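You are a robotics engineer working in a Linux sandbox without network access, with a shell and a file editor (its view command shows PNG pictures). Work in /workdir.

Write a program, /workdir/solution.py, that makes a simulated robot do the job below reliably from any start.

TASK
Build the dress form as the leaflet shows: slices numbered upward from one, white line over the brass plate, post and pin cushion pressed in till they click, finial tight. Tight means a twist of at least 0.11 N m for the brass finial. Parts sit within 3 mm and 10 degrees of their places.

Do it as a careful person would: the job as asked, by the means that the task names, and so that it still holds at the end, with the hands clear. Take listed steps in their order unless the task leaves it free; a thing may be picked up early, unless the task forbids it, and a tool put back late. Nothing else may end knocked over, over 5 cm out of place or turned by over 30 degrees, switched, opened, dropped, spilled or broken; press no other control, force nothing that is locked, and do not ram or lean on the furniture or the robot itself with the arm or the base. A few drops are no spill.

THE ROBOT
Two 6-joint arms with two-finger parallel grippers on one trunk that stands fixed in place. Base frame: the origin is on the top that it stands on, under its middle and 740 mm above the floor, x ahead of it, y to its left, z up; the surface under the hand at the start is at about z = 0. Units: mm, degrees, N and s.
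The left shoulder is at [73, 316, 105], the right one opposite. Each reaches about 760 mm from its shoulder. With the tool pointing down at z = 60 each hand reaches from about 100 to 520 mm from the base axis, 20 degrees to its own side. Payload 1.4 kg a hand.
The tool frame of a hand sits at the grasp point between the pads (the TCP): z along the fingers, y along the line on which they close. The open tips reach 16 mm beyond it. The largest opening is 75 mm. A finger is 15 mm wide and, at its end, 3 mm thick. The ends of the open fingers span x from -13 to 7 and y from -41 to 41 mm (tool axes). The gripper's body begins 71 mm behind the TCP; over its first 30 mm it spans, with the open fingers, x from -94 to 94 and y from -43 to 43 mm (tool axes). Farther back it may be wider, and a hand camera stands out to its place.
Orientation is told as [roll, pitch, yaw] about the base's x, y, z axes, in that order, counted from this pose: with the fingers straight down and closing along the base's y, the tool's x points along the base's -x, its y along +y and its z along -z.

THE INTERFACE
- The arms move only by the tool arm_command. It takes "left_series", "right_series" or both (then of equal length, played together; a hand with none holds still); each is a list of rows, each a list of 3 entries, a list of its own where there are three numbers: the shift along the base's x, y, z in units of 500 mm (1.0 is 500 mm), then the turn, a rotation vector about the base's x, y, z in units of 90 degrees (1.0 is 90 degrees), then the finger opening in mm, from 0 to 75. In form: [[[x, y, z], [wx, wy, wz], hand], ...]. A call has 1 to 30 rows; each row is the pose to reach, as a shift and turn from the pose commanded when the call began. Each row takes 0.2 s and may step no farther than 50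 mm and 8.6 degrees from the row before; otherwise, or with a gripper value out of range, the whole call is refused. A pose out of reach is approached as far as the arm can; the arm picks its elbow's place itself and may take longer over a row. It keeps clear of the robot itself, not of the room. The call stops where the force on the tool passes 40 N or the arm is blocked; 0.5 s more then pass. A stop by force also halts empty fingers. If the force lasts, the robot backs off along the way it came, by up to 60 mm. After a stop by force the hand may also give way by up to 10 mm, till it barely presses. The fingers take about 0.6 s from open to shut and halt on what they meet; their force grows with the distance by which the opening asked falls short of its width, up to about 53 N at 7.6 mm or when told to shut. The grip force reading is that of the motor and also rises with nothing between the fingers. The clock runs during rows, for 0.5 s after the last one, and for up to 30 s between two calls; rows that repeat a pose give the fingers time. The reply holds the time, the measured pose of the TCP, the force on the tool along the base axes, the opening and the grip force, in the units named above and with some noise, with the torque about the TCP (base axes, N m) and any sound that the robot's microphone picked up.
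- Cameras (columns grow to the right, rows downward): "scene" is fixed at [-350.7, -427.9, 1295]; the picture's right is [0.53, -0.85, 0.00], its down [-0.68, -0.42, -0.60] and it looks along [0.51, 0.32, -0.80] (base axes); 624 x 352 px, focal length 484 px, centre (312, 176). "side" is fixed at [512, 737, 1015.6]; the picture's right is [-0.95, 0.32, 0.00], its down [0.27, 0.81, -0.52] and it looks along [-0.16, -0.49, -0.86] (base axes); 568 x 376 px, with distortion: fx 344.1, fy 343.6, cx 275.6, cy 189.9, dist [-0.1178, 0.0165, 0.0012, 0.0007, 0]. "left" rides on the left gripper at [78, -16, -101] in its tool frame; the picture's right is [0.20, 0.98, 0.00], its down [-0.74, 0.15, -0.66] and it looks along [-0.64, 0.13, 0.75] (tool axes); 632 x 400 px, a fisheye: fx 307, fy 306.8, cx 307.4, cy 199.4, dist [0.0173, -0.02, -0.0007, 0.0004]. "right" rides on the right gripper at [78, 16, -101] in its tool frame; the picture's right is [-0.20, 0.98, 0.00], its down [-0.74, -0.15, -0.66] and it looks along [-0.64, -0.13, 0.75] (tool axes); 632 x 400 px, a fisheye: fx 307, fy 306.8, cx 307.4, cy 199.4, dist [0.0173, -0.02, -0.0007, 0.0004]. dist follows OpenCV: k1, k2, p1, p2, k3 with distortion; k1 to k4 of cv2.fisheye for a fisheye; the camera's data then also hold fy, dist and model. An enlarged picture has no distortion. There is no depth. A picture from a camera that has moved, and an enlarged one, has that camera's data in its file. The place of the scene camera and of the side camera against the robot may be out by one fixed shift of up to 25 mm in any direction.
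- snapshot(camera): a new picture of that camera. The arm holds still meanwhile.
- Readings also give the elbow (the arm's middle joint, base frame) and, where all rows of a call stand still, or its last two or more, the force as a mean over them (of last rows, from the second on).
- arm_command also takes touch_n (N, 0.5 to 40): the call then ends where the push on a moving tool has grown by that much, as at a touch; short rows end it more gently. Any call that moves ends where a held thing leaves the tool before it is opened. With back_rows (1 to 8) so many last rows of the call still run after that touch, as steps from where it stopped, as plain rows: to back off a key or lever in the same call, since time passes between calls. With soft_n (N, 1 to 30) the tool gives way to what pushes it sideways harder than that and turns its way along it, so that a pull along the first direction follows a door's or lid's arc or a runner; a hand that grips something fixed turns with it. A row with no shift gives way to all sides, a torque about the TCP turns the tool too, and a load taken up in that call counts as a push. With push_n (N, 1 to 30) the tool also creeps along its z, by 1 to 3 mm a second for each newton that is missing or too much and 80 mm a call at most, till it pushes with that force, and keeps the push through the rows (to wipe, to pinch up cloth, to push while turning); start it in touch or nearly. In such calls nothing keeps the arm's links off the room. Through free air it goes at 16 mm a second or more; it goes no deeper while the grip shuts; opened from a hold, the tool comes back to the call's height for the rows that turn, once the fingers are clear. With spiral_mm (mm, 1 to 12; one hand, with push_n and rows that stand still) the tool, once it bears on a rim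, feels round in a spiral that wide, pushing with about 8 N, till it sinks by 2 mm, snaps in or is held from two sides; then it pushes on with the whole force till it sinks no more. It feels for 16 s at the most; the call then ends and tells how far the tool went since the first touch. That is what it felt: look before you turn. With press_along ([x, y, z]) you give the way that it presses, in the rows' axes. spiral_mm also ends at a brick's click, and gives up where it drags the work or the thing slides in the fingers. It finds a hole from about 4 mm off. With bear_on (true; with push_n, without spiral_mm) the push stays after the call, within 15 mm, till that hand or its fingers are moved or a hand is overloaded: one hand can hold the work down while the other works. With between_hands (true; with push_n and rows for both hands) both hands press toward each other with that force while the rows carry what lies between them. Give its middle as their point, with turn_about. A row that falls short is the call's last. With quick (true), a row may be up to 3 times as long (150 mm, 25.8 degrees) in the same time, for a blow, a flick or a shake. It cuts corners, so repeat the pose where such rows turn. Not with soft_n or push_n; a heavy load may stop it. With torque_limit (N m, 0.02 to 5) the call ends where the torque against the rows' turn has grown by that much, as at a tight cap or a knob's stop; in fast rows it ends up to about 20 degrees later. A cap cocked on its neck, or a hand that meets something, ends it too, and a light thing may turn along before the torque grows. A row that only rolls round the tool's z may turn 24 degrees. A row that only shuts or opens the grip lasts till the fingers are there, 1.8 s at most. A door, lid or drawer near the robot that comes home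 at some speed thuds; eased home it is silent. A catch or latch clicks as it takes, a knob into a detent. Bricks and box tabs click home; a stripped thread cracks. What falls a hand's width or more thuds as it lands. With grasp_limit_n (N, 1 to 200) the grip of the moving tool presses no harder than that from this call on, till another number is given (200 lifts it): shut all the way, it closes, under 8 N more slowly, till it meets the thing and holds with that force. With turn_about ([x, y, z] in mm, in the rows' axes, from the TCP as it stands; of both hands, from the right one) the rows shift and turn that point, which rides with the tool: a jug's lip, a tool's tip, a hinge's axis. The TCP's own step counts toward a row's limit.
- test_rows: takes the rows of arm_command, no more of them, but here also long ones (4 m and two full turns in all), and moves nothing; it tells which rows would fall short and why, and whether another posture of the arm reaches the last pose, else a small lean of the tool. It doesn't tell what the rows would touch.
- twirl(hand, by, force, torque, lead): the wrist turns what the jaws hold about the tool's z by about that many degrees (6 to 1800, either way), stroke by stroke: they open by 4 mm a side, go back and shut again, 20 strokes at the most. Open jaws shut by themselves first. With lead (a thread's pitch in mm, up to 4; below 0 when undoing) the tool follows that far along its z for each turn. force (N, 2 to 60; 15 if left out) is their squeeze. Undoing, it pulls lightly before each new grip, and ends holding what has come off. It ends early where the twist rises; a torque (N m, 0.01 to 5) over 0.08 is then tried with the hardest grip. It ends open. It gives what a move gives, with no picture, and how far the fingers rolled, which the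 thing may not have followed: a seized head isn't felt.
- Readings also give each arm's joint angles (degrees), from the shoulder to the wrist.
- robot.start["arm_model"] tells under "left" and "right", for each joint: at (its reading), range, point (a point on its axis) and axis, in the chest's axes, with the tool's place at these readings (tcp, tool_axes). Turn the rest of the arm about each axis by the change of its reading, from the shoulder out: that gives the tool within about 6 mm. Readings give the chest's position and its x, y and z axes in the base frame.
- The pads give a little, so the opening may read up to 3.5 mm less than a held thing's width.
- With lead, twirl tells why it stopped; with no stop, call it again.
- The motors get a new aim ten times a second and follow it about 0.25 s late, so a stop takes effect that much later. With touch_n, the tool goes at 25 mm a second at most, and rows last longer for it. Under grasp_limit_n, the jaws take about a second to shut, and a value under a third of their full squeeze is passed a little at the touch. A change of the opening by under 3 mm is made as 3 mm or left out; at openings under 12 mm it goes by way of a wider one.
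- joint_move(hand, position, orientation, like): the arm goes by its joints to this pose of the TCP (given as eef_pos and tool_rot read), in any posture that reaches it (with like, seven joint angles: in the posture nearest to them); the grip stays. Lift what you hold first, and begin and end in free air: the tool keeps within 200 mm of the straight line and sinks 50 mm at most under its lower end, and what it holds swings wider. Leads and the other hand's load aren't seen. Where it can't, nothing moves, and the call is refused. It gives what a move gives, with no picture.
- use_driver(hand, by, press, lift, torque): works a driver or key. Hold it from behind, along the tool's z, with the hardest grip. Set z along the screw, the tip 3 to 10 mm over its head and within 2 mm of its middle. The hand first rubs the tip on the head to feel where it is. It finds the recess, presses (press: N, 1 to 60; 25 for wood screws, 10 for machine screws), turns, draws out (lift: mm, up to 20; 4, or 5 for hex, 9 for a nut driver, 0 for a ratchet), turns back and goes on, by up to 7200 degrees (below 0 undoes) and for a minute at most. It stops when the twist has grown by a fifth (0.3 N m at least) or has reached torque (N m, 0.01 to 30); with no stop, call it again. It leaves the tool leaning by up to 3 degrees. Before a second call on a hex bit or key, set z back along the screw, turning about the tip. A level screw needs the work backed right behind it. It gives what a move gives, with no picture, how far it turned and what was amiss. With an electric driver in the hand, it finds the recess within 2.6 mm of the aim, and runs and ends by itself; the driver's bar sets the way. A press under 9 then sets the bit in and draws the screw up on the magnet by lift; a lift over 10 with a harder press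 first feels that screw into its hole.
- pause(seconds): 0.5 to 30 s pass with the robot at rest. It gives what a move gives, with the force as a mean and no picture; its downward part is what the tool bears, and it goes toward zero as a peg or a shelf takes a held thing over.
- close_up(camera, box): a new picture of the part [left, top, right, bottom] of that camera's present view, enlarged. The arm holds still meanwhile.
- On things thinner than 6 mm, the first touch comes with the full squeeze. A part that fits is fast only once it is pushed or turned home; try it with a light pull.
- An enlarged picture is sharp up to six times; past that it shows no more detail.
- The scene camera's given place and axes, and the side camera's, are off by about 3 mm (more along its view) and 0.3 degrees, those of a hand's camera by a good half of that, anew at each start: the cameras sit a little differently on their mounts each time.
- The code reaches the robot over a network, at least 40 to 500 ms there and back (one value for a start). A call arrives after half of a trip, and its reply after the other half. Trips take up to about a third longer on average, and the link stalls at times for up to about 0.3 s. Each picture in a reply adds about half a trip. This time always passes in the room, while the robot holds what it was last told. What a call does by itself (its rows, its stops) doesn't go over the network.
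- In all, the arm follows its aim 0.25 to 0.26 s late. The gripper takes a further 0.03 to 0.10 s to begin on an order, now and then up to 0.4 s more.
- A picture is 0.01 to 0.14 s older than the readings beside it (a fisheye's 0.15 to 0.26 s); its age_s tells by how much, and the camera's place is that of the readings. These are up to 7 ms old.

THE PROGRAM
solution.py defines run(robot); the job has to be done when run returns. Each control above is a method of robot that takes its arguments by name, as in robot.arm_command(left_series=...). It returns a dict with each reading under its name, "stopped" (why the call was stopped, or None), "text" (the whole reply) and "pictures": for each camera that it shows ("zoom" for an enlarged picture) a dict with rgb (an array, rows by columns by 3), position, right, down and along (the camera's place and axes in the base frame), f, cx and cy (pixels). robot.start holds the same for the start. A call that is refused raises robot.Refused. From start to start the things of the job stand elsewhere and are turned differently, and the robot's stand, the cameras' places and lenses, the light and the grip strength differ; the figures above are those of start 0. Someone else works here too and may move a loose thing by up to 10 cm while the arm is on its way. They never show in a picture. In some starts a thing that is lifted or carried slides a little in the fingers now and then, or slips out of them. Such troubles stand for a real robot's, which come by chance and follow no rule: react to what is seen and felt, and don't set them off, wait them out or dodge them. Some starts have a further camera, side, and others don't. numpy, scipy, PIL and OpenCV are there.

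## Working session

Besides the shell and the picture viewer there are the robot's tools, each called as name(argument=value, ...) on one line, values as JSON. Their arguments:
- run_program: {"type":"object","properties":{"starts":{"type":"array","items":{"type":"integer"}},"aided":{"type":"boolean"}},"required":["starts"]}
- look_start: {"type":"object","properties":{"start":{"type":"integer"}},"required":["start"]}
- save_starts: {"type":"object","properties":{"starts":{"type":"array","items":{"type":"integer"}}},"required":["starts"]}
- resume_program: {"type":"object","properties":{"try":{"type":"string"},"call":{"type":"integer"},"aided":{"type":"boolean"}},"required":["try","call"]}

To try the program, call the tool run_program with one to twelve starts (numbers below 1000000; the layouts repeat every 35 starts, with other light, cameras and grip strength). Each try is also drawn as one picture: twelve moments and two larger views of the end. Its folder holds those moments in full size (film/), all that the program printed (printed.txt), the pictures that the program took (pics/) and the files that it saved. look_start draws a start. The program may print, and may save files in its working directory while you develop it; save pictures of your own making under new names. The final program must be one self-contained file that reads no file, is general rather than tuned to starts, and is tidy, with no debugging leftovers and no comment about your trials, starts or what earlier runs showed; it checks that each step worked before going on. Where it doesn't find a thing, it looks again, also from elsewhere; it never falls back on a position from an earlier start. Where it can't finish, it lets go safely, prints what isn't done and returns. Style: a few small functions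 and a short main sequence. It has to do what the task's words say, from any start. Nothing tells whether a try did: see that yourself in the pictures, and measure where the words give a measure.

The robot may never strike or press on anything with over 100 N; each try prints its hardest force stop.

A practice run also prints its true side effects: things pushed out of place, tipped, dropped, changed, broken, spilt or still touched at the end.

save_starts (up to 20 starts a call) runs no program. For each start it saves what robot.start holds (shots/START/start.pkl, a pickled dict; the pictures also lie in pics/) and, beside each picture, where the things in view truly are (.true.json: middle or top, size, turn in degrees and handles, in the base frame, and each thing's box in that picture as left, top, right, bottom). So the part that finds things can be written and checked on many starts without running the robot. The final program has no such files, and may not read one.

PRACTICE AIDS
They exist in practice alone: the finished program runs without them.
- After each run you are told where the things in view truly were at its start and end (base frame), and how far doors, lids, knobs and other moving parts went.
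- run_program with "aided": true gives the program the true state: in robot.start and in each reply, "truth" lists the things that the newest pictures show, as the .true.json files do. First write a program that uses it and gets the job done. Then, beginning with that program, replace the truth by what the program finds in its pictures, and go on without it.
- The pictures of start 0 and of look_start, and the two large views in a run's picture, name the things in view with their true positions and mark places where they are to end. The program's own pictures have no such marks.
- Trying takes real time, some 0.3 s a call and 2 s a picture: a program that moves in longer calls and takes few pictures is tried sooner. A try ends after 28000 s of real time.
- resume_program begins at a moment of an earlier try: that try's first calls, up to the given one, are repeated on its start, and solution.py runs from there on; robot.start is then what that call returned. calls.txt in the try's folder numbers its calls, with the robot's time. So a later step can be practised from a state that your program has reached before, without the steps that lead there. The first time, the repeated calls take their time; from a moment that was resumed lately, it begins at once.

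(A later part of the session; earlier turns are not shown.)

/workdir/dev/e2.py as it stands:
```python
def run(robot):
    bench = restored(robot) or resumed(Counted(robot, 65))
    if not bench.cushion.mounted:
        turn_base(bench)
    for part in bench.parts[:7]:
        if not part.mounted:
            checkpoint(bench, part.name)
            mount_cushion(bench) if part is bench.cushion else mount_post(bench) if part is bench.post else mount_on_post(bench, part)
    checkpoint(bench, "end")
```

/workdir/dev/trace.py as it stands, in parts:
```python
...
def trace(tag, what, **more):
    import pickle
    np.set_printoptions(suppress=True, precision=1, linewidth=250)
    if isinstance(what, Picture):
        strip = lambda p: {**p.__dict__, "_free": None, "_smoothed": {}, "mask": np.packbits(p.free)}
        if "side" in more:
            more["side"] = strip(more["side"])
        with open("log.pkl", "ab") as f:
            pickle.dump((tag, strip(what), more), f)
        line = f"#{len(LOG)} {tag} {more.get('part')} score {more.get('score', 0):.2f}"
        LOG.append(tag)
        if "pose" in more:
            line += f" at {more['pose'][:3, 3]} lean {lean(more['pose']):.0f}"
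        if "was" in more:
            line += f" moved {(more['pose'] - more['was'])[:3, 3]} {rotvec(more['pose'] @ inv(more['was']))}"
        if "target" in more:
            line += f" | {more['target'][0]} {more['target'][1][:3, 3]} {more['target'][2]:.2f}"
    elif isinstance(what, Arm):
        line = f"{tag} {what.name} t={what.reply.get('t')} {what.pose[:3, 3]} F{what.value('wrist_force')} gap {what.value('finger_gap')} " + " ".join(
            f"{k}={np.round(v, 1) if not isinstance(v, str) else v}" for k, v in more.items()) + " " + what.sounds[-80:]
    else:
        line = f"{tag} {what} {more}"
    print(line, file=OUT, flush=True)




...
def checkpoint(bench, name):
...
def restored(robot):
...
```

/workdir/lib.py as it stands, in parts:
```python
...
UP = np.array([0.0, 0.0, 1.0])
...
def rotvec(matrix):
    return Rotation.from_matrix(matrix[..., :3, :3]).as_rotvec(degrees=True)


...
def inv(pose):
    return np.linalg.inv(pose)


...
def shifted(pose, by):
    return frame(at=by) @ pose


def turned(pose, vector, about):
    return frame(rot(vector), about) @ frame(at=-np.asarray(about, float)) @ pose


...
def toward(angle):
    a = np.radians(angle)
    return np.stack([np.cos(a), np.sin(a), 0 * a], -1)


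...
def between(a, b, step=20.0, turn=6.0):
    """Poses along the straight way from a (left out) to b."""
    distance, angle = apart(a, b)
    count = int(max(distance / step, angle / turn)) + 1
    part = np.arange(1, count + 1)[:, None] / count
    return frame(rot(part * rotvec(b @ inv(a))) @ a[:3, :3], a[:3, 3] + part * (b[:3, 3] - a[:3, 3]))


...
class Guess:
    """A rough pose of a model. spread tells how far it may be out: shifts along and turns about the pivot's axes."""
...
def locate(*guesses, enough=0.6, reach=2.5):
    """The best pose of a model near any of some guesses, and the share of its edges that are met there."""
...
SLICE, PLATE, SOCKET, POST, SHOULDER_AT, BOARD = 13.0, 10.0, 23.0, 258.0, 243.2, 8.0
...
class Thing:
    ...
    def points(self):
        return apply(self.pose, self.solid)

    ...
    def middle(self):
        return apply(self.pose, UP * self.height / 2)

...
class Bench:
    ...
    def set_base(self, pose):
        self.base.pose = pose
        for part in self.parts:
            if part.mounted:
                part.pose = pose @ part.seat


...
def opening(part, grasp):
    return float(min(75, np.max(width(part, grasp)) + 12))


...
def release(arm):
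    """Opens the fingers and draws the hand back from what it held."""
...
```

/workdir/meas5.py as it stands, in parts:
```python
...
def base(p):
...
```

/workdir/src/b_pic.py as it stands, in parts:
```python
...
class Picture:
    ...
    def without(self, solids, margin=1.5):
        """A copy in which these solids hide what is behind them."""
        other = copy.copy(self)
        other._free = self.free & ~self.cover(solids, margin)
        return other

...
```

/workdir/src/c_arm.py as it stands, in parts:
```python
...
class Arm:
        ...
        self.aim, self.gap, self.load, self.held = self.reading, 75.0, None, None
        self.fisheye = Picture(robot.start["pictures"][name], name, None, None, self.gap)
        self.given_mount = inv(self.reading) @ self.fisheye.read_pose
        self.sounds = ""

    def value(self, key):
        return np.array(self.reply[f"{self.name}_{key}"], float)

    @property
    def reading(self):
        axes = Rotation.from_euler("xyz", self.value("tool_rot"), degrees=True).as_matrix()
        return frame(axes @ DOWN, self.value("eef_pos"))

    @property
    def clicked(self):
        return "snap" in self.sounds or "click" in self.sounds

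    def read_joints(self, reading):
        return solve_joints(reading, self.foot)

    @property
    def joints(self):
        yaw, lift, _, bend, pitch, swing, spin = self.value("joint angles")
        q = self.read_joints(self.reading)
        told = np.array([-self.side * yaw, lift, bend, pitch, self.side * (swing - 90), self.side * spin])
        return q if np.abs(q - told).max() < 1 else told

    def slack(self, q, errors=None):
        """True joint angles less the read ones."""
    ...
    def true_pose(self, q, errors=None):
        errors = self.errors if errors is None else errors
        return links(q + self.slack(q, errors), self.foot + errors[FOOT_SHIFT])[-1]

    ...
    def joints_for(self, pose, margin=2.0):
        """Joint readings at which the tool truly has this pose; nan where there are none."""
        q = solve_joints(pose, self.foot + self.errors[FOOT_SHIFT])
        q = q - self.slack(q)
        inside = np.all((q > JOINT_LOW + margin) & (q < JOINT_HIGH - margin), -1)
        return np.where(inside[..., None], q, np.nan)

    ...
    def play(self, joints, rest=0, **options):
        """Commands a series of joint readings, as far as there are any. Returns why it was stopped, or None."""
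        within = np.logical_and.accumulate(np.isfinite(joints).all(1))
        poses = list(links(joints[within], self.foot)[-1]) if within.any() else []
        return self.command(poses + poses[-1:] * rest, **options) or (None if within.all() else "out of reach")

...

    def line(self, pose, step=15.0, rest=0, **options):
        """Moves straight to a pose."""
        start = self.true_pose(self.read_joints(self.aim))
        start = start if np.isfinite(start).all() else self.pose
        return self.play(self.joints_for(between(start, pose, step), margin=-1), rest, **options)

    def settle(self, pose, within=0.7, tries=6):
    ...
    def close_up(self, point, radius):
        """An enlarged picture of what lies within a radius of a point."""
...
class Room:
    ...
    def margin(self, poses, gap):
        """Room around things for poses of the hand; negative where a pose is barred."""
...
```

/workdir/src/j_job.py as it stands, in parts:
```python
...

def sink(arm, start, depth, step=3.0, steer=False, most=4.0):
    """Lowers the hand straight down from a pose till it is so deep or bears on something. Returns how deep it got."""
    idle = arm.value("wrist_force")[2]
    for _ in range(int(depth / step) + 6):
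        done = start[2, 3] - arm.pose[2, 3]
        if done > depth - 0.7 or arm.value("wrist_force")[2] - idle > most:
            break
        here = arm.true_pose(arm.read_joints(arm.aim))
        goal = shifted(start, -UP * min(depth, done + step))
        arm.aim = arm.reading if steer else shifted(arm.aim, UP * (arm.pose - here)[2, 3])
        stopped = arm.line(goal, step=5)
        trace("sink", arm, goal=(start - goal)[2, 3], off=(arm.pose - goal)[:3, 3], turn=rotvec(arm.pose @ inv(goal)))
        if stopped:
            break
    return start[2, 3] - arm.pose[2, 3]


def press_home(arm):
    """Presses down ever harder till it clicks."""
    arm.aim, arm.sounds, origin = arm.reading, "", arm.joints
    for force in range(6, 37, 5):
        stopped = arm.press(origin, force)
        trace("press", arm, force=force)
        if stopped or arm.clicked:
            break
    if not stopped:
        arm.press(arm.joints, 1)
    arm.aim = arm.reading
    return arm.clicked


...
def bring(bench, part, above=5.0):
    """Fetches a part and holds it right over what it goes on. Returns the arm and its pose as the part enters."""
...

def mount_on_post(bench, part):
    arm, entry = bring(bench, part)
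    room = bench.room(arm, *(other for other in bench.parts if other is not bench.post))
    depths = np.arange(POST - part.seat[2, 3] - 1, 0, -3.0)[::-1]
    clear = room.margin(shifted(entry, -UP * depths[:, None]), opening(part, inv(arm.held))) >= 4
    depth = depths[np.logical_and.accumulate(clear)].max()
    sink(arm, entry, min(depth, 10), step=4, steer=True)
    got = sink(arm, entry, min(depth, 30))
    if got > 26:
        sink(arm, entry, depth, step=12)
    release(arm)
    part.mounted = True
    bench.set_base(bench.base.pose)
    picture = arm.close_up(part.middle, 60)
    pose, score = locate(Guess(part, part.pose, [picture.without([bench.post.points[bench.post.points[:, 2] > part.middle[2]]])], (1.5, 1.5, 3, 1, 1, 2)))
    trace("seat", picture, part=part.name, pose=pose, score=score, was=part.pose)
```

```bash
cd /workdir && cut -c1-200 runs/015_start0/trace.txt | sed -n '/before collar/,$p' | sed -e 's/ heard: snap//' | head -120
```

```text
== checkpoint call 194 t=280.8 cpu=11 before collar
fetch left t=279.7 [288.3 176.6 192.5] F[ 0.6 -0.7  0.5] gap 40.3 part=collar cost=[1.3 0.1] tilt=50.0
#14 look collar score 0.65 at [591.  384.2  -1.1] lean 1 moved [ 6.   6.2 -1.1] [ 0.3  1.5 -0. ]
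at left t=298.8 [584.4 388.4  12.6] F[-1.4 -0.9 -0.5] gap 40.3 off=[ 2.6 -1.9  1.4]
gripped left t=300.4 [584.9 388.9  12.3] F[ 0.9 -0.4  0.6] gap 27.5 want=30.0
#15 held collar score 0.66 at [571.7 400.9  44.1] lean 2 moved [ 0.1 -0.2 -2.2] [-0.2 -0.2  0. ]
#16 held collar score 0.64 at [334.8 136.5 294.4] lean 1 moved [ 0.3 -0.2 -0.5] [0.6 1.  0. ]
#17 align collar score 0.53 at [332.2 134.8 273.2] lean 2 moved [ 0.3 -0.1 -0.6] [ 0.8  1.8 -0. ] | post [331.1 137.6   8.2] 0.71
error left t=314.0 [324.1 139.1 289.5] F[0.  0.6 0. ] gap 27.5 error=[ 0.2 -3.   2. ] turn=[ 1.3  1.2 -0. ]
#18 align collar score 0.71 at [331.5 137.4 272.3] lean 0 moved [ 0.3 -0.1  0.1] [ 0.1  0.1 -0. ] | post [333.  137.6   7.7] 0.72
error left t=320.1 [322.8 142.1 288.3] F[ 0.1  0.3 -1.4] gap 27.5 error=[-1.5  0.2  1.6] turn=[ 0.1 -0.   0. ]
#19 align collar score 0.65 at [334.  138.  271.2] lean 1 moved [ 0.1 -0.1 -0.4] [ 0.2  0.6 -0. ] | post [334.5 137.5   7. ] 0.75
error left t=326.1 [325.2 142.9 287.5] F[ 0.7 -0.2 -0.3] gap 27.5 error=[-0.3  0.5  1.2] turn=[ 0.2  0.5 -0.3]
#20 align collar score 0.71 at [334.8 137.3 270.6] lean 1 moved [ 0.2 -0.1 -0. ] [0.2 0.8 0. ] | post [335.2 136.5   6.9] 0.72
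error left t=332.2 [325.5 142.2 286.9] F[ 0.1  0.7 -1.1] gap 27.5 error=[-0.2  0.9  0.7] turn=[ 0.5  0.6 -0.1]
sink left t=333.4 [326.9 142.2 284.3] F[ 1.3 -0.5  2.5] gap 27.5 goal=-1.8 off=[1.1 0.7 1.4] turn=[0.2 0.2 0. ]
sink left t=334.2 [324.6 141.5 279.4] F[1.  0.7 0.4] gap 27.5 goal=0.8 off=[-1.1 -0.1 -0.9] turn=[ 0.1  0.1 -0.2]
sink left t=334.9 [325.9 142.4 279. ] F[-1.7 -0.2  2.1] gap 27.5 goal=5.6 off=[0.1 0.9 3.6] turn=[-0.3 -0.6  0. ]
sink left t=335.7 [324.8 141.5 272.7] F[-0.2  1.2 -1.1] gap 27.5 goal=6.1 off=[-0.9  0.  -2.3] turn=[ 0.1  0.1 -0.1]
sink left t=336.5 [325.2 141.2 270.7] F[ 0.6 -0.1  0.8] gap 27.5 goal=10.0 off=[-0.5 -0.3 -0.4] turn=[ 0.2  0.1 -0.1]
sink left t=337.2 [325.6 141.2 268.9] F[-1.   0.5  1.1] gap 27.5 goal=13.4 off=[-0.1 -0.3  1.2] turn=[ 0.2  0.1 -0.1]
sink left t=338.0 [325.4 140.9 268.8] F[-0.9  1.1  1.7] gap 27.5 goal=15.1 off=[-0.3 -0.6  2.9] turn=[-0.  -0.3 -0.1]
sink left t=338.8 [325.6 141.5 268.4] F[-1.9  0.3  2.5] gap 27.5 goal=15.3 off=[-0.2 -0.   2.6] turn=[-0.4 -0.8  0.1]
sink left t=339.5 [326.1 141.2 267.9] F[-1.9  1.1  2.6] gap 27.5 goal=15.6 off=[ 0.4 -0.3  2.5] turn=[-0.6 -1.2  0.1]
sink left t=340.3 [326.9 141.1 267.6] F[-2.6  1.   3.8] gap 27.5 goal=16.1 off=[ 1.2 -0.5  2.7] turn=[-0.9 -1.6  0.1]
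sink left t=341.1 [327.  140.6 267.5] F[-2.6  1.   4.3] gap 27.5 goal=16.4 off=[ 1.3 -0.9  2.9] turn=[-1.2 -2.3  0.1]
sink left t=341.8 [327.8 140.5 267.5] F[-2.6  0.9  3.9] gap 27.5 goal=16.5 off=[ 2.1 -1.1  2.9] turn=[-1.6 -2.8  0.1]
sink left t=342.6 [329.1 139.5 267.7] F[-3.9  1.   3.5] gap 27.5 goal=16.6 off=[ 3.3 -2.1  3.2] turn=[-2.  -3.4  0.1]
sink left t=343.3 [330.5 137.9 267.6] F[-2.2  1.   4.9] gap 27.5 goal=16.3 off=[ 4.8 -3.6  2.9] turn=[-2.5 -4.1 -0. ]
!! call 255 t=344.5 ['heard: thud'] None
#21 seat collar score 0.00 at [335.2 136.5  29.9] lean 0 moved [0. 0. 0.] [ 0.  0. -0.]
== checkpoint call 258 t=348.0 cpu=15 before stem
restage right t=237.9 [245.8   8.1  65.7] F[0.  0.  0.3] gap 75.0 part=stem to=[232.  60.   0.] cost=4.5 
#22 look stem score 0.70 at [ 593.1 -309.6   -2.5] lean 1 moved [-2.9  0.4 -2.5] [-0.3  0.9 -0. ]
at right t=368.7 [ 590.3 -310.8   31.3] F[ 0.2 -0.4 -0.4] gap 56.0 off=[0.6 0.5 2.2] 
gripped right t=370.4 [ 590.4 -311.1   32.3] F[ 0.4 -0.3  0.2] gap 43.0 want=44.0 
#23 held stem score 0.76 at [ 583.6 -314.2   54. ] lean 1 moved [ 1.1  1.3 -0.1] [ 0.1  0.  -0. ]
#24 held stem score 0.76 at [219.6  54.8  59.9] lean 0 moved [-0.1 -0.1 -0.1] [-0.1  0.  -0. ]
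put right t=386.3 [228.1  57.5  37.6] F[0.3 0.3 3.1] gap 43.0 off=[-1.6 -0.5 -2.1] 
#25 look stem score 0.67 at [232.1  60.7   3.4] lean 0 moved [0.1 0.7 3.4] [ 0.1  0.3 -0. ]
fetch left t=376.6 [164.3 360.9 172.5] F[ 1.1 -0.7 -0.5] gap 42.6 part=stem cost=[0.6 0.2] tilt=40.0heard: thud
#26 look stem score 0.76 at [231.9  55.9   1.1] lean 1 moved [-0.2 -4.8 -2.3] [-0.4  0.4  0. ]
at left t=410.7 [226.8  58.1  36. ] F[-0.6 -0.4  0.4] gap 55.7 off=[-0.2 -0.4  0.7]heard: thud
gripped left t=412.3 [226.1  58.1  34.4] F[ 0.7  0.4 -0.2] gap 42.2 want=44.0heard: thud
#27 held stem score 0.64 at [214.2  67.   52.4] lean 1 moved [ 1.4 -0.4 -0.9] [-0.   0.1  0. ]
#28 held stem score 0.70 at [334.7 134.7 289.8] lean 1 moved [0.2 0.1 0.2] [ 0.  -0.1  0. ]
#29 align stem score 0.63 at [336.  135.9 270.5] lean 0 moved [ 0.2 -0.2 -0. ] [ 0.  0. -0.] | post [335.3 136.5   6.8] 0.81
error left t=424.9 [328.4 139.7 304.3] F[-0.4  0.4 -2.2] gap 42.2 error=[ 0.8 -0.4  0.7] turn=[-0.2  0.   0.2]heard: thud
sink left t=426.2 [329.  139.9 299. ] F[-0.1 -0.6  0.9] gap 42.2 goal=-1.7 off=[ 1.3 -0.2 -1.3] turn=[0.1 0.4 0.3]heard: thud
sink left t=426.9 [327.6 140.3 295.4] F[ 0.9 -0.7  1.5] gap 42.2 goal=3.6 off=[-0.2  0.1  0.4] turn=[0.1 0.1 0. ]heard: thud
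sink left t=427.8 [328.4 140.6 291.2] F[ 1.7 -1.5  1.8] gap 42.2 goal=7.3 off=[ 0.6  0.4 -0.2] turn=[0. 0. 0.]heard: thud
sink left t=428.6 [326.5 140.1 289.6] F[ 0.8 -0.7  0.2] gap 42.2 goal=10.0 off=[-1.2 -0.1  0.9] turn=[ 0.1 -0.1 -0.2]heard: thud
sink left t=429.3 [328.1 140.  288.8] F[0.5 0.  1.9] gap 42.2 goal=10.0 off=[ 0.4 -0.2  0.2] turn=[-0.2 -0.2 -0.1]heard: thud
sink left t=430.1 [328.6 140.1 284.7] F[ 1.7 -0.4  2.2] gap 42.2 goal=12.8 off=[ 0.8 -0.1 -1.1] turn=[-0.1 -0.1 -0.1]heard: thud
sink left t=430.9 [328.3 140.  282.1] F[ 0.9 -0.5  0.9] gap 42.2 goal=17.0 off=[ 0.6 -0.2  0.4] turn=[-0.2 -0.2 -0.1]heard: thud
sink left t=431.6 [328.3 139.5 278.9] F[ 0.5 -0.3 -0.1] gap 42.2 goal=19.5 off=[ 0.6 -0.7 -0.2] turn=[-0.1 -0.2 -0.2]heard: thud
sink left t=432.4 [328.4 139.7 276.5] F[ 0.5 -0.2  0. ] gap 42.2 goal=22.7 off=[ 0.7 -0.5  0.6] turn=[-0.1 -0.2 -0.1]heard: thud
sink left t=433.2 [328.4 139.9 274.3] F[-0.6  0.  -0.1] gap 42.2 goal=25.1 off=[ 0.7 -0.3  0.7] turn=[-0.2 -0.3 -0.1]heard: thud
sink left t=433.9 [328.7 139.8 270.3] F[ 0.4 -0.4  0.3] gap 42.2 goal=27.4 off=[ 1.  -0.4 -0.9] turn=[-0.1 -0.1 -0.1]heard: thud
sink left t=434.7 [328.6 140.  269.9] F[ 0.3 -0.3 -0.2] gap 42.2 goal=30.0 off=[ 0.9 -0.2  1.3] turn=[-0.1 -0.2 -0.1]heard: thud
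sink left t=435.5 [328.5 140.1 268.2] F[ 0.1  1.  -1.5] gap 42.2 goal=30.0 off=[ 0.8 -0.1 -0.5] turn=[-0.2 -0.3 -0.1]heard: thud
sink left t=436.6 [328.4 139.5 255.8] F[0.8 0.5 0.7] gap 42.2 goal=42.5 off=[ 0.7 -0.7 -0.4] turn=[-0.1 -0.2 -0.1]heard: thud
sink left t=437.8 [328.8 139.8 243.3] F[0.7 0.  0.8] gap 42.2 goal=54.9 off=[ 1.  -0.4 -0.5] turn=[-0.1 -0.2 -0.1]heard: thud
sink left t=438.9 [328.3 139.6 232.3] F[ 1.9 -0.1  0.5] gap 42.2 goal=67.4 off=[ 0.6 -0.6  1.1] turn=[-0.2 -0.4 -0.1]heard: thud
sink left t=440.1 [328.5 139.5 219.4] F[-0.2  0.2  1.1] gap 42.2 goal=78.3 off=[ 0.7 -0.6 -0.9] turn=[-0.1 -0.2  0. ]heard: thud
sink left t=441.3 [328.3 139.3 207.5] F[ 2.2 -0.9  1.4] gap 42.2 goal=91.3 off=[ 0.5 -0.8  0.1] turn=[-0.1 -0.1 -0.1]heard: thud
sink left t=442.5 [328.7 139.2 195.9] F[ 0.5 -0.9  0.4] gap 42.2 goal=103.2 off=[ 0.9 -1.   0.4] turn=[-0.1 -0.1  0. ]heard: thud
sink left t=443.6 [328.4 139.1 184. ] F[ 0.5 -0.1  0.3] gap 42.2 goal=114.8 off=[ 0.6 -1.1  0.1] turn=[-0.1 -0.1 -0. ]heard: thud
sink left t=444.6 [328.3 138.8 177.7] F[ 0.4 -0.3  0. ] gap 42.2 goal=120.0 off=[ 0.5 -1.4 -1. ] turn=[-0.1 -0.  -0.1]heard: thud
!! call 329 t=445.8 ['heard: thud'] None
#30 seat stem score 0.00 at [335.3 136.5  38.8] lean 0 moved [0. 0. 0.] [ 0.  0. -0.]
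== checkpoint call 332 t=448.9 cpu=26 before slice 1
restage left t=447.7 [309.9 148.  232.2] F[-0.8  0.5 -0.2] gap 56.3 part=slice 1 to=[152. -52.   0.] cost=3.9heard: thudheard: thud
#31 look slice 1 score 0.90 at [243.7 -78.4   9.9] lean 1 moved [-1.3 -0.4  1.9] [-0.7  1.  -0.5]
at left t=467.1 [242.9 -76.1  27.4] F[-0.7  0.5  0.5] gap 66.2 off=[ 0.1 -0.2  0.6]heard: thudheard: thud
gripped left t=468.6 [243.  -76.9  27. ] F[ 1.3 -2.2  2.1] gap 52.6 want=54.0heard: thudheard: thud
#32 held slice 1 score 0.90 at [247.3 -72.8  63.5] lean 1 moved [-0.3 -0.9  0.3] [-0.  -0.1 -0.1]
#33 held slice 1 score 0.85 at [145.9 -57.9  66.1] lean 1 moved [-0.3 -0.2  0.4] [0.1 0.1 0.1]
put left t=484.6 [150.7 -55.1  20.1] F[-0.4 -0.7  1. ] gap 52.6 off=[ 0.7  0.5 -4. ]heard: thudheard: thud
#34 look slice 1 score 0.85 at [149.3 -51.2   3. ] lean 1 moved [-2.7  0.8  3. ] [ 0.2  0.6 -0.3]
fetch left t=487.8 [144.8 -55.9  72.8] F[ 0.3  0.2 -0.1] gap 65.6 part=slice 1 cost=[0.5 0.2] tilt=40.0heard: thudheard: thud
#35 look slice 1 score 0.86 at [151.1 -53.6   3.3] lean 1 moved [ 1.8 -2.5  0.3] [-0.5  0.6  0.2]
at left t=509.4 [155.8 -52.7  20.3] F[-0.8 -0.1  0.8] gap 65.6 off=[ 0.7 -0.2  0.1]heard: thudheard: thud
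gripped left t=511.2 [155.4 -52.3  19.4] F[0.1 0.5 0.5] gap 53.0 want=54.0heard: thudheard: thud
#36 held slice 1 score 0.94 at [166.9 -40.6  54.8] lean 1 moved [-0.3 -0.4 -0.6] [-0.  -0.  -0.1]
#37 held slice 1 score 0.89 at [336.7 135.  290.5] lean 1 moved [ 0.1  0.2 -0.3] [ 0.3  0.2 -0. ]
#38 align slice 1 score 0.86 at [334.7 136.7 271. ] lean 0 moved [-0.1  0.   0.1] [0.1 0.  0.1] | post [334.8 135.9   6.4] 0.67
error left t=531.5 [332.6 141.  288. ] F[ 0.6 -0.2  0. ] gap 53.0 error=[-0.5 -0.6  1.6] turn=[0.2 0.1 0.1]heard: thudheard: thud
#39 align slice 1 score 0.84 at [335.8 135.3 267.9] lean 0 moved [ 0.1 -0.2  0.1] [ 0. -0. -0.] | post [335.3 136.    6.6] 0.66
error left t=537.8 [333.7 139.7 284.9] F[-0.3  0.4  0.2] gap 53.0 error=[ 0.3  0.9 -1.7] turn=[-0.  -0.1 -0.1]heard: thudheard: thud
#40 align slice 1 score 0.84 at [335.5 136.6 268. ] lean 0 moved [ 0.3  0.5 -0. ] [-0.   0.  -0.1] | post [335.8 136.8   6.5] 0.66
error left t=544.0 [333.2 140.5 285. ] F[0.2 0.3 0.2] gap 53.0 error=[ 0.4 -0.2 -1.5] turn=[-0.3 -0.2  0.1]heard: thudheard: thud
#41 align slice 1 score 0.69 at [335.7 136.  269.8] lean 0 moved [-0.1 -0.3  0.3] [-0.1  0.   0.2] | post [336.2 136.4   6.1] 0.61
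error left t=550.3 [333.4 140.3 286.4] F[ 0.1  0.8 -0.7] gap 53.0 error=[ 0.6 -0.   0.7] turn=[ 0.2 -0.2 -0. ]heard: thudheard: thud
sink left t=551.7 [333.5 140.1 284.5] F[0.8 0.6 1.5] gap 53.0 goal=-1.6 off=[-0.4 -0.5  2.1] turn=[-0.   0.2 -0. ]heard: thudheard: thud
sink left t=552.5 [333.5 140.5 278.1] F[ 0.4 -0.1  1.4] gap 53.0 goal=0.2 off=[-0.4 -0.1 -2.4] turn=[0.3 0.8 0.1]heard: thudheard: thud
sink left t=553.4 [333.7 141.5 274.3] F[ 1.6 -0.4  2.5] gap 53.0 goal=6.7 off=[-0.2  0.9  0.2] turn=[-0.1 -0.2  0.1]heard: thudheard: thud
sink left t=554.1 [334.4 140.5 271.3] F[ 0.8 -0.2  0.9] gap 53.0 goal=10.0 off=[ 0.5 -0.2  0.5] turn=[-0.2 -0.2 -0. ]heard: thudheard: thud
sink left t=554.9 [334.1 140.6 267. ] F[ 0.4 -0.5  0.8] gap 53.0 goal=12.5 off=[ 0.3 -0.  -1.3] turn=[ 0.2 -0.2  0.1]heard: thudheard: thud
sink left t=555.6 [334.3 140.9 266.1] F[ 0.1 -0.4  1.3] gap 53.0 goal=16.8 off=[0.5 0.3 2.1] turn=[ 0.  -0.3  0.1]heard: thudheard: thud
sink left t=556.4 [333.5 140.2 265.6] F[0.6 0.  1.3] gap 53.0 goal=17.6 off=[-0.4 -0.5  2.5] turn=[-0.3 -1.   0. ]heard: thudheard: thud
sink left t=557.2 [332.9 140.3 261.4] F[ 0.7 -0.2 -0.2] gap 53.0 goal=18.1 off=[-0.9 -0.3 -1.3] turn=[-0.2 -0.7 -0. ]heard: thudheard: thud
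sink left t=558.0 [333.9 140.  256.2] F[ 0.8 -1.   0.9] gap 53.0 goal=22.4 off=[-0.  -0.6 -2.2] turn=[-0.1 -0.4 -0. ]heard: thudheard: thud
sink left t=558.7 [333.9 140.2 251.7] F[-0.5  0.1  1.5] gap 53.0 goal=27.6 off=[ 0.  -0.4 -1.5] turn=[ 0.1 -0.1  0.1]heard: thudheard: thud
sink left t=559.5 [333.9 140.5 251.2] F[ 0.  -0.3 -0.1] gap 53.0 goal=30.0 off=[ 0.1 -0.1  0.4] turn=[ 0.1 -0.   0. ]heard: thudheard: thud
sink left t=560.6 [334.2 140.9 240.4] F[ 0.7 -1.1  0.4] gap 53.0 goal=41.6 off=[0.3 0.3 1.2] turn=[ 0.2 -0.1  0.1]heard: thudheard: thud
sink left t=561.9 [334.1 139.9 229. ] F[ 1.3 -0.4  1.6] gap 53.0 goal=52.3 off=[ 0.2 -0.8  0.5] turn=[ 0.2 -0.2 -0. ]heard: thudheard: thud
sink left t=563.1 [333.2 140.  215.8] F[ 1.7 -1.1  0.9] gap 53.0 goal=63.8 off=[-0.7 -0.6 -1.2] turn=[ 0.1 -0.3 -0. ]heard: thudheard: thud
sink left t=564.2 [334.3 140.6 204.6] F[-0.3  0.1  0.9] gap 53.0 goal=77.0 off=[ 0.4 -0.   0.8] turn=[ 0.1 -0.1  0.1]heard: thudheard: thud
sink left t=565.4 [334.1 140.5 192. ] F[ 1.2 -0.8  1.4] gap 53.0 goal=88.2 off=[ 0.2 -0.1 -0.6] turn=[ 0.1 -0.1  0.1]heard: thudheard: thud
sink left t=566.6 [333.9 140.3 180.1] F[ 0.7 -0.5  1.3] gap 53.0 goal=100.8 off=[ 0.  -0.4  0.1] turn=[ 0.1 -0.1  0. ]heard: thudheard: thud
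sink left t=567.3 [333.7 140.1 179.6] F[-0.7  0.1  0. ] gap 53.0 goal=102.0 off=[-0.1 -0.6  0.9] turn=[ 0.1 -0.3  0.1]heard: thudheard: thud
sink left t=568.1 [334.1 140.2 178.4] F[-0.5 -0.8  0.7] gap 53.0 goal=102.0 off=[ 0.2 -0.5 -0.3] turn=[ 0.1 -0.3  0.1]heard: thudheard: thud
#42 seat slice 1 score 0.72 at [335.3 135.   68.7] lean 0 moved [-0.9 -1.4  0.6] [-0.  -0.  -0.8]
== checkpoint call 434 t=572.6 cpu=35 before slice 2
fetch left t=571.4 [320.8 153.6 233.4] F[-0.2  0.9 -0.6] gap 65.9 part=slice 2 cost=[0.5 0.2] tilt=40.0heard: thudheard: thud
#43 look slice 2 score 0.84 at [341.  261.4   7. ] lean 1 moved [ 1.   1.4 -1. ] [-0.3  0.8 -0.8]
at left t=587.2 [338.  264.1  24.5] F[1.7 0.  0.2] gap 65.9 off=[ 0.1 -0.   0.1]heard: thudheard: thud
gripped left t=588.8 [337.  263.6  23.4] F[-0.9 -0.8  0.8] gap 53.0 want=54.0heard: thudheard: thud
#44 held slice 2 score 0.92 at [320.3 265.1  59.5] lean 1 moved [ 0.6  0.4 -0.2] [-0.1  0.  -0.2]
```

View /workdir/runs/015_start0/film.png

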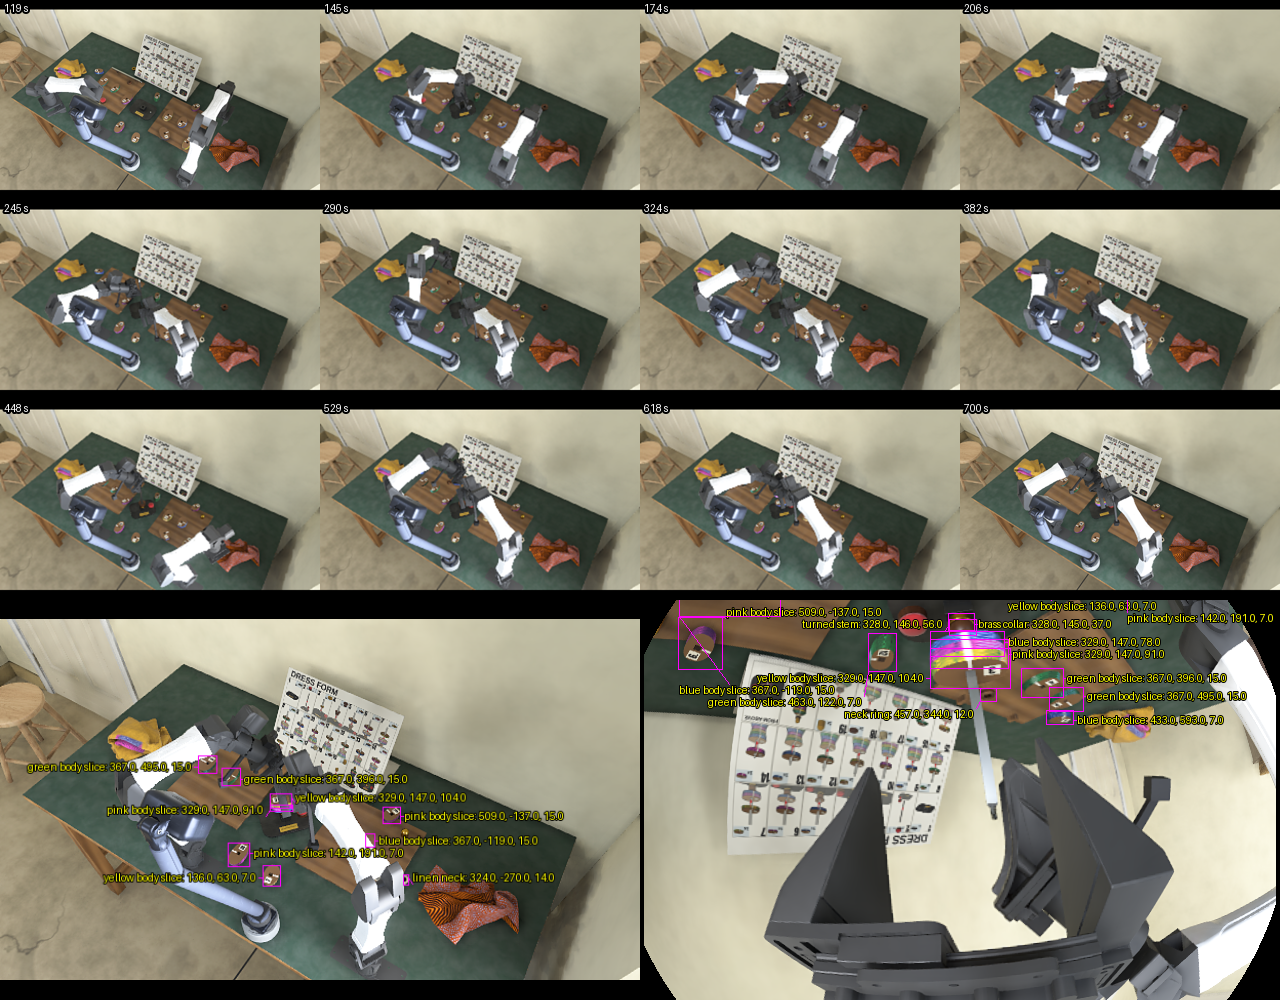

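```bash
cd /workdir && export OMP_NUM_THREADS=1 OPENBLAS_NUM_THREADS=1
python3 - <<'E'
s=open('src/c_arm.py').read()
s=s.replace('''    def line(self, pose, step=15.0, rest=0, **options):
        """Moves straight to a pose."""
        start = self.true_pose(self.read_joints(self.aim))
        start = start if np.isfinite(start).all() else self.pose
        return self.play(self.joints_for(between(start, pose, step), margin=-1), rest, **options)
''','''    @property
    def goal(self):
        """The true pose that was last commanded."""
        pose = self.true_pose(self.read_joints(self.aim))
        return pose if np.isfinite(pose).all() else self.pose

    def follow(self, poses, rest=0, **options):
        return self.play(self.joints_for(np.array(poses), margin=-1), rest, **options)

    def line(self, pose, step=15.0, rest=0, **options):
        """Moves straight to a pose."""
        return self.follow(between(self.goal, pose, step), rest, **options)
''')
open('src/c_arm.py','w').write(s)
s=open('src/j_job.py').read()
a=s.index("def sink"); b=s.index("def press_home")
s=s[:a]+'''def sink(arm, start, depth, steer=False):
    """Lowers the hand in small steps till it is so deep under a pose or gets no further. Tells if it got there."""
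    lead = 0.0
    while (left := arm.pose[2, 3] - start[2, 3] + depth) > 1 and lead < 12:
        was, by = arm.pose, min(3.5, left + 0.5)
        stopped = arm.line(shifted(arm.goal, 0.7 * steer * (start - was)[:3, 3] * [1, 1, 0] - by * UP))
        lead = 12 if stopped else max(0.0, lead + by + (arm.pose - was)[2, 3])
        trace("sink", arm, depth=(start - arm.pose)[2, 3], lead=lead, off=(arm.pose - start)[:2, 3], turn=rotvec(arm.pose @ inv(start)))
    return lead < 12


def wiggle(arm):
    """Circles and twists the load a little, with the push that is on it."""
    hand, axis = arm.goal, (arm.pose @ arm.held)[:3, 3]
    arm.follow([shifted(turned(hand, UP * 2.5 * np.sin(np.radians(a / 2)), axis), 3 * toward(a)) for a in range(0, 720, 45)] + [hand])
    trace("wiggle", arm)


def ease(arm, by):
    """Takes the push off the hand after it has been sunk onto something."""
    arm.line(shifted(arm.goal, by * UP))
    arm.aim = arm.reading


'''+s[b:]
a=s.index("def mount_on_post")
s=s[:a]+'''def mount_on_post(bench, part):
    arm, entry = bring(bench, part)
    room = bench.room(arm, *(other for other in bench.parts if other is not bench.post))
    depths = np.arange(POST - part.seat[2, 3] - 1, 0, -3.0)[::-1]
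    clear = room.margin(shifted(entry, -UP * depths[:, None]), opening(part, inv(arm.held))) >= 4
    depth = depths[np.logical_and.accumulate(clear)].max()
    sink(arm, entry, 10, steer=True)
    passed = sink(arm, entry, min(depth, 22))
    if not passed:
        wiggle(arm)
        ease(arm, 6)
        passed = sink(arm, entry, min(depth, 22))
    if passed:
        stopped = arm.line(shifted(arm.goal, -UP * (depth - (entry - arm.pose)[2, 3])), step=5, touch_n=5)
        trace("down", arm, depth=(entry - arm.pose)[2, 3], want=depth, off=(arm.pose - entry)[:2, 3], stopped=str(stopped))
    else:
        ease(arm, 9)
    release(arm)
    part.mounted = True
    bench.set_base(bench.base.pose)
    for eye in bench.arms:
        picture = eye.close_up(part.middle, 60)
        pose, score = locate(Guess(part, part.pose, [picture.without([bench.post.points[bench.post.points[:, 2] > part.middle[2]]])], (1.5, 1.5, 3, 1, 1, 2)))
        trace("seat", picture, part=part.name, pose=pose, score=score, was=part.pose)
'''
open('src/j_job.py','w').write(s)
s=open('dev/trace.py').read()
s=s.replace(''' + " " + what.sounds[-80:]''','')
open('dev/trace.py','w').write(s)
s=open('dev/e2.py').read()
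s=s.replace("bench.parts[:7]","bench.parts[:18]")
open('dev/e2.py','w').write(s)
E
python3 build.py dev/trace.py dev/w0.py dev/e2.py && grep checkpoint runs/015_start0/trace.txt | tail -2; time python3 mock.py 2>&1 | tail -20; grep -E "^(fetch|restage|down)" /tmp/mock/trace.txt | sed -e 's/t=0.0.*gap [0-9.]*//' | cut -c1-200
```

```text
1523 lines
== checkpoint call 481 t=623.8 cpu=39 before slice 3
== checkpoint call 548 t=700.0 cpu=44 before end
calls 509
fetch left  part=pin cushion cost=[0.4 0.1] tilt=10.0
fetch left  part=post cost=[1.6 0.1] tilt=65.0
fetch left  part=collar cost=[1.3 0.1] tilt=50.0
down left  depth=123.0 want=123.0 off=[-0.  0.] stopped=None
restage right  part=stem to=[ 152. -132.    0.] cost=4.7
fetch left  part=stem cost=[0.7 0.3] tilt=40.0
down left  depth=123.0 want=123.0 off=[-0.  0.] stopped=None
restage left  part=slice 1 to=[152. -52.   0.] cost=3.9
fetch left  part=slice 1 cost=[0.5 0.1] tilt=40.0
down left  depth=105.0 want=105.0 off=[-0.  0.] stopped=None
fetch left  part=slice 2 cost=[0.5 0.1] tilt=40.0
down left  depth=104.0 want=104.0 off=[-0.  0.] stopped=None
fetch left  part=slice 3 cost=[0.5 0.1] tilt=40.0
down left  depth=103.0 want=103.0 off=[-0.  0.] stopped=None
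fetch left  part=slice 4 cost=[0.5 0.1] tilt=40.0
down left  depth=105.0 want=105.0 off=[-0.  0.] stopped=None
restage left  part=slice 5 to=[344. 348.   8.] cost=7.1
fetch left  part=slice 5 cost=[0.5 0.1] tilt=40.0
down left  depth=98.0 want=98.0 off=[-0.  0.] stopped=None
restage right  part=slice 6 to=[264. -20.   8.] cost=2.8
fetch left  part=slice 6 cost=[0.5 0.1] tilt=40.0
down left  depth=103.0 want=103.0 off=[-0.  0.] stopped=None
restage left  part=slice 7 to=[168.  12.   0.] cost=2.7
fetch left  part=slice 7 cost=[0.5 0.1] tilt=40.0
down left  depth=105.0 want=105.0 off=[-0.  0.] stopped=None
restage left  part=slice 8 to=[360. 460.   8.] cost=3.2
fetch left  part=slice 8 cost=[0.5 0.1] tilt=40.0
down left  depth=104.0 want=104.0 off=[-0.  0.] stopped=None
fetch left  part=slice 9 cost=[0.5 0.1] tilt=40.0
down left  depth=91.0 want=91.0 off=[-0.  0.] stopped=None
restage left  part=slice 10 to=[152. -20.   0.] cost=4.0
fetch left  part=slice 10 cost=[0.5 0.1] tilt=40.0
down left  depth=78.0 want=78.0 off=[-0.  0.] stopped=None
restage right  part=slice 11 to=[152. -36.   0.] cost=2.4
fetch left  part=slice 11 cost=[0.5 0.1] tilt=40.0
down left  depth=65.0 want=65.0 off=[-0.  0.] stopped=None
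restage left  part=slice 12 to=[376. 428.   8.] cost=5.8
fetch left  part=slice 12 cost=[0.5 0.1] tilt=40.0
down left  depth=52.0 want=52.0 off=[-0.  0.] stopped=None
restage right  part=neck to=[184. -20.   0.] cost=2.3
fetch left  part=neck cost=[0.5 0.1] tilt=40.0
down left  depth=39.0 want=39.0 off=[-0.  0.] stopped=None
fetch left  part=neck ring cost=[0.5 0.1] tilt=40.0
down left  depth=21.0 want=21.0 off=[-0.  0.] stopped=None
real	1m56.190s
user	1m54.582s
sys	0m1.504s
```

resume_program(try="015_start0", call=548)

```text
start 0: the program crashed; ended at 1261 s after 434 calls; force stops 0; side effects: form slice10 is still touched; picture: runs/016_start0/film.png
truly, at the start (base frame, mm): brass collar middle [584.0, 397.0, 5.0], turned -152.0 degrees; turned stem middle [600.0, -292.0, 15.0], turned 14.0 degrees; blue body slice middle [243.0, -68.0, 15.0], turned 54.0 degrees; pink body slice middle [332.0, 273.0, 15.0], turned -9.0 degrees; yellow body slice middle [367.0, -18.0, 15.0], turned 0.0 degrees; green body slice middle [367.0, 396.0, 15.0], turned 0.0 degrees; blue body slice middle [433.0, 593.0, 7.0], turned -63.0 degrees; pink body slice middle [508.0, -137.0, 15.0], turned 161.0 degrees; yellow body slice middle [136.0, 63.0, 7.0], turned 14.0 degrees; green body slice middle [367.0, 495.0, 15.0], turned 180.0 degrees; blue body slice middle [367.0, -120.0, 15.0], turned 0.0 degrees; pink body slice middle [142.0, 191.0, 7.0], turned -175.0 degrees; yellow body slice middle [262.0, -210.0, 15.0], turned 180.0 degrees; green body slice middle [463.0, 122.0, 7.0], turned 22.0 degrees; linen neck middle [324.0, -270.0, 14.0], turned 30.0 degrees; neck ring middle [457.0, 344.0, 12.0], turned -170.0 degrees
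truly, at the end (base frame, mm): brass collar middle [328.0, 145.0, 37.0], turned -163.0 degrees; turned stem middle [328.0, 146.0, 56.0], turned 7.0 degrees; blue body slice middle [329.0, 147.0, 77.0], turned -41.0 degrees; pink body slice middle [329.0, 147.0, 90.0], turned -41.0 degrees; yellow body slice middle [329.0, 147.0, 103.0], turned -41.0 degrees; green body slice middle [329.0, 146.0, 116.0], turned -42.0 degrees; blue body slice middle [328.0, 145.0, 129.0], turned -41.0 degrees; pink body slice middle [327.0, 144.0, 142.0], turned -41.0 degrees; yellow body slice middle [327.0, 144.0, 155.0], turned -41.0 degrees; green body slice middle [325.0, 141.0, 168.0], turned -41.0 degrees; blue body slice middle [325.0, 142.0, 181.0], turned -42.0 degrees; pink body slice middle [133.0, 195.0, 59.0], turned -175.0 degrees; yellow body slice middle [262.0, -210.0, 15.0], turned 180.0 degrees; green body slice middle [463.0, 122.0, 7.0], turned 22.0 degrees; linen neck middle [324.0, -270.0, 14.0], turned 30.0 degrees; neck ring middle [457.0, 344.0, 12.0], turned -170.0 degrees
Traceback (most recent call last):
  File "solution.py", line 1653, in run
    mount_cushion(bench) if part is bench.cushion else mount_post(bench) if part is bench.post else mount_on_post(bench, part)
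                                                                                                    ~~~~~~~~~~~~~^^^^^^^^^^^^^
  File "solution.py", line 1501, in mount_on_post
    arm, entry = bring(bench, part)
                 ~~~~~^^^^^^^^^^^^^
  File "solution.py", line 1441, in bring
    arm, entry = fetch(bench, part), entry_height(bench, part)
                 ~~~~~^^^^^^^^^^^^^
  File "solution.py", line 1435, in fetch
    restage(bench, part, arm, choices[np.argsort(costs)[:1]])
    ~~~~~~~^^^^^^^^^^^^^^^^^^^^^^^^^^^^^^^^^^^^^^^^^^^^^^^^^^
  File "solution.py", line 1259, in restage
    take(bench, arm, part, grasp)
    ~~~~^^^^^^^^^^^^^^^^^^^^^^^^^
  File "solution.py", line 1178, in take
    check_held(arm)
    ~~~~~~~~~~^^^^^
  File "solution.py", line 1195, in check_held
    raise Failed(f"the {part.name} is not in the fingers as it should be")
<run_path>.Failed: the slice 10 is not in the fingers as it should be
```

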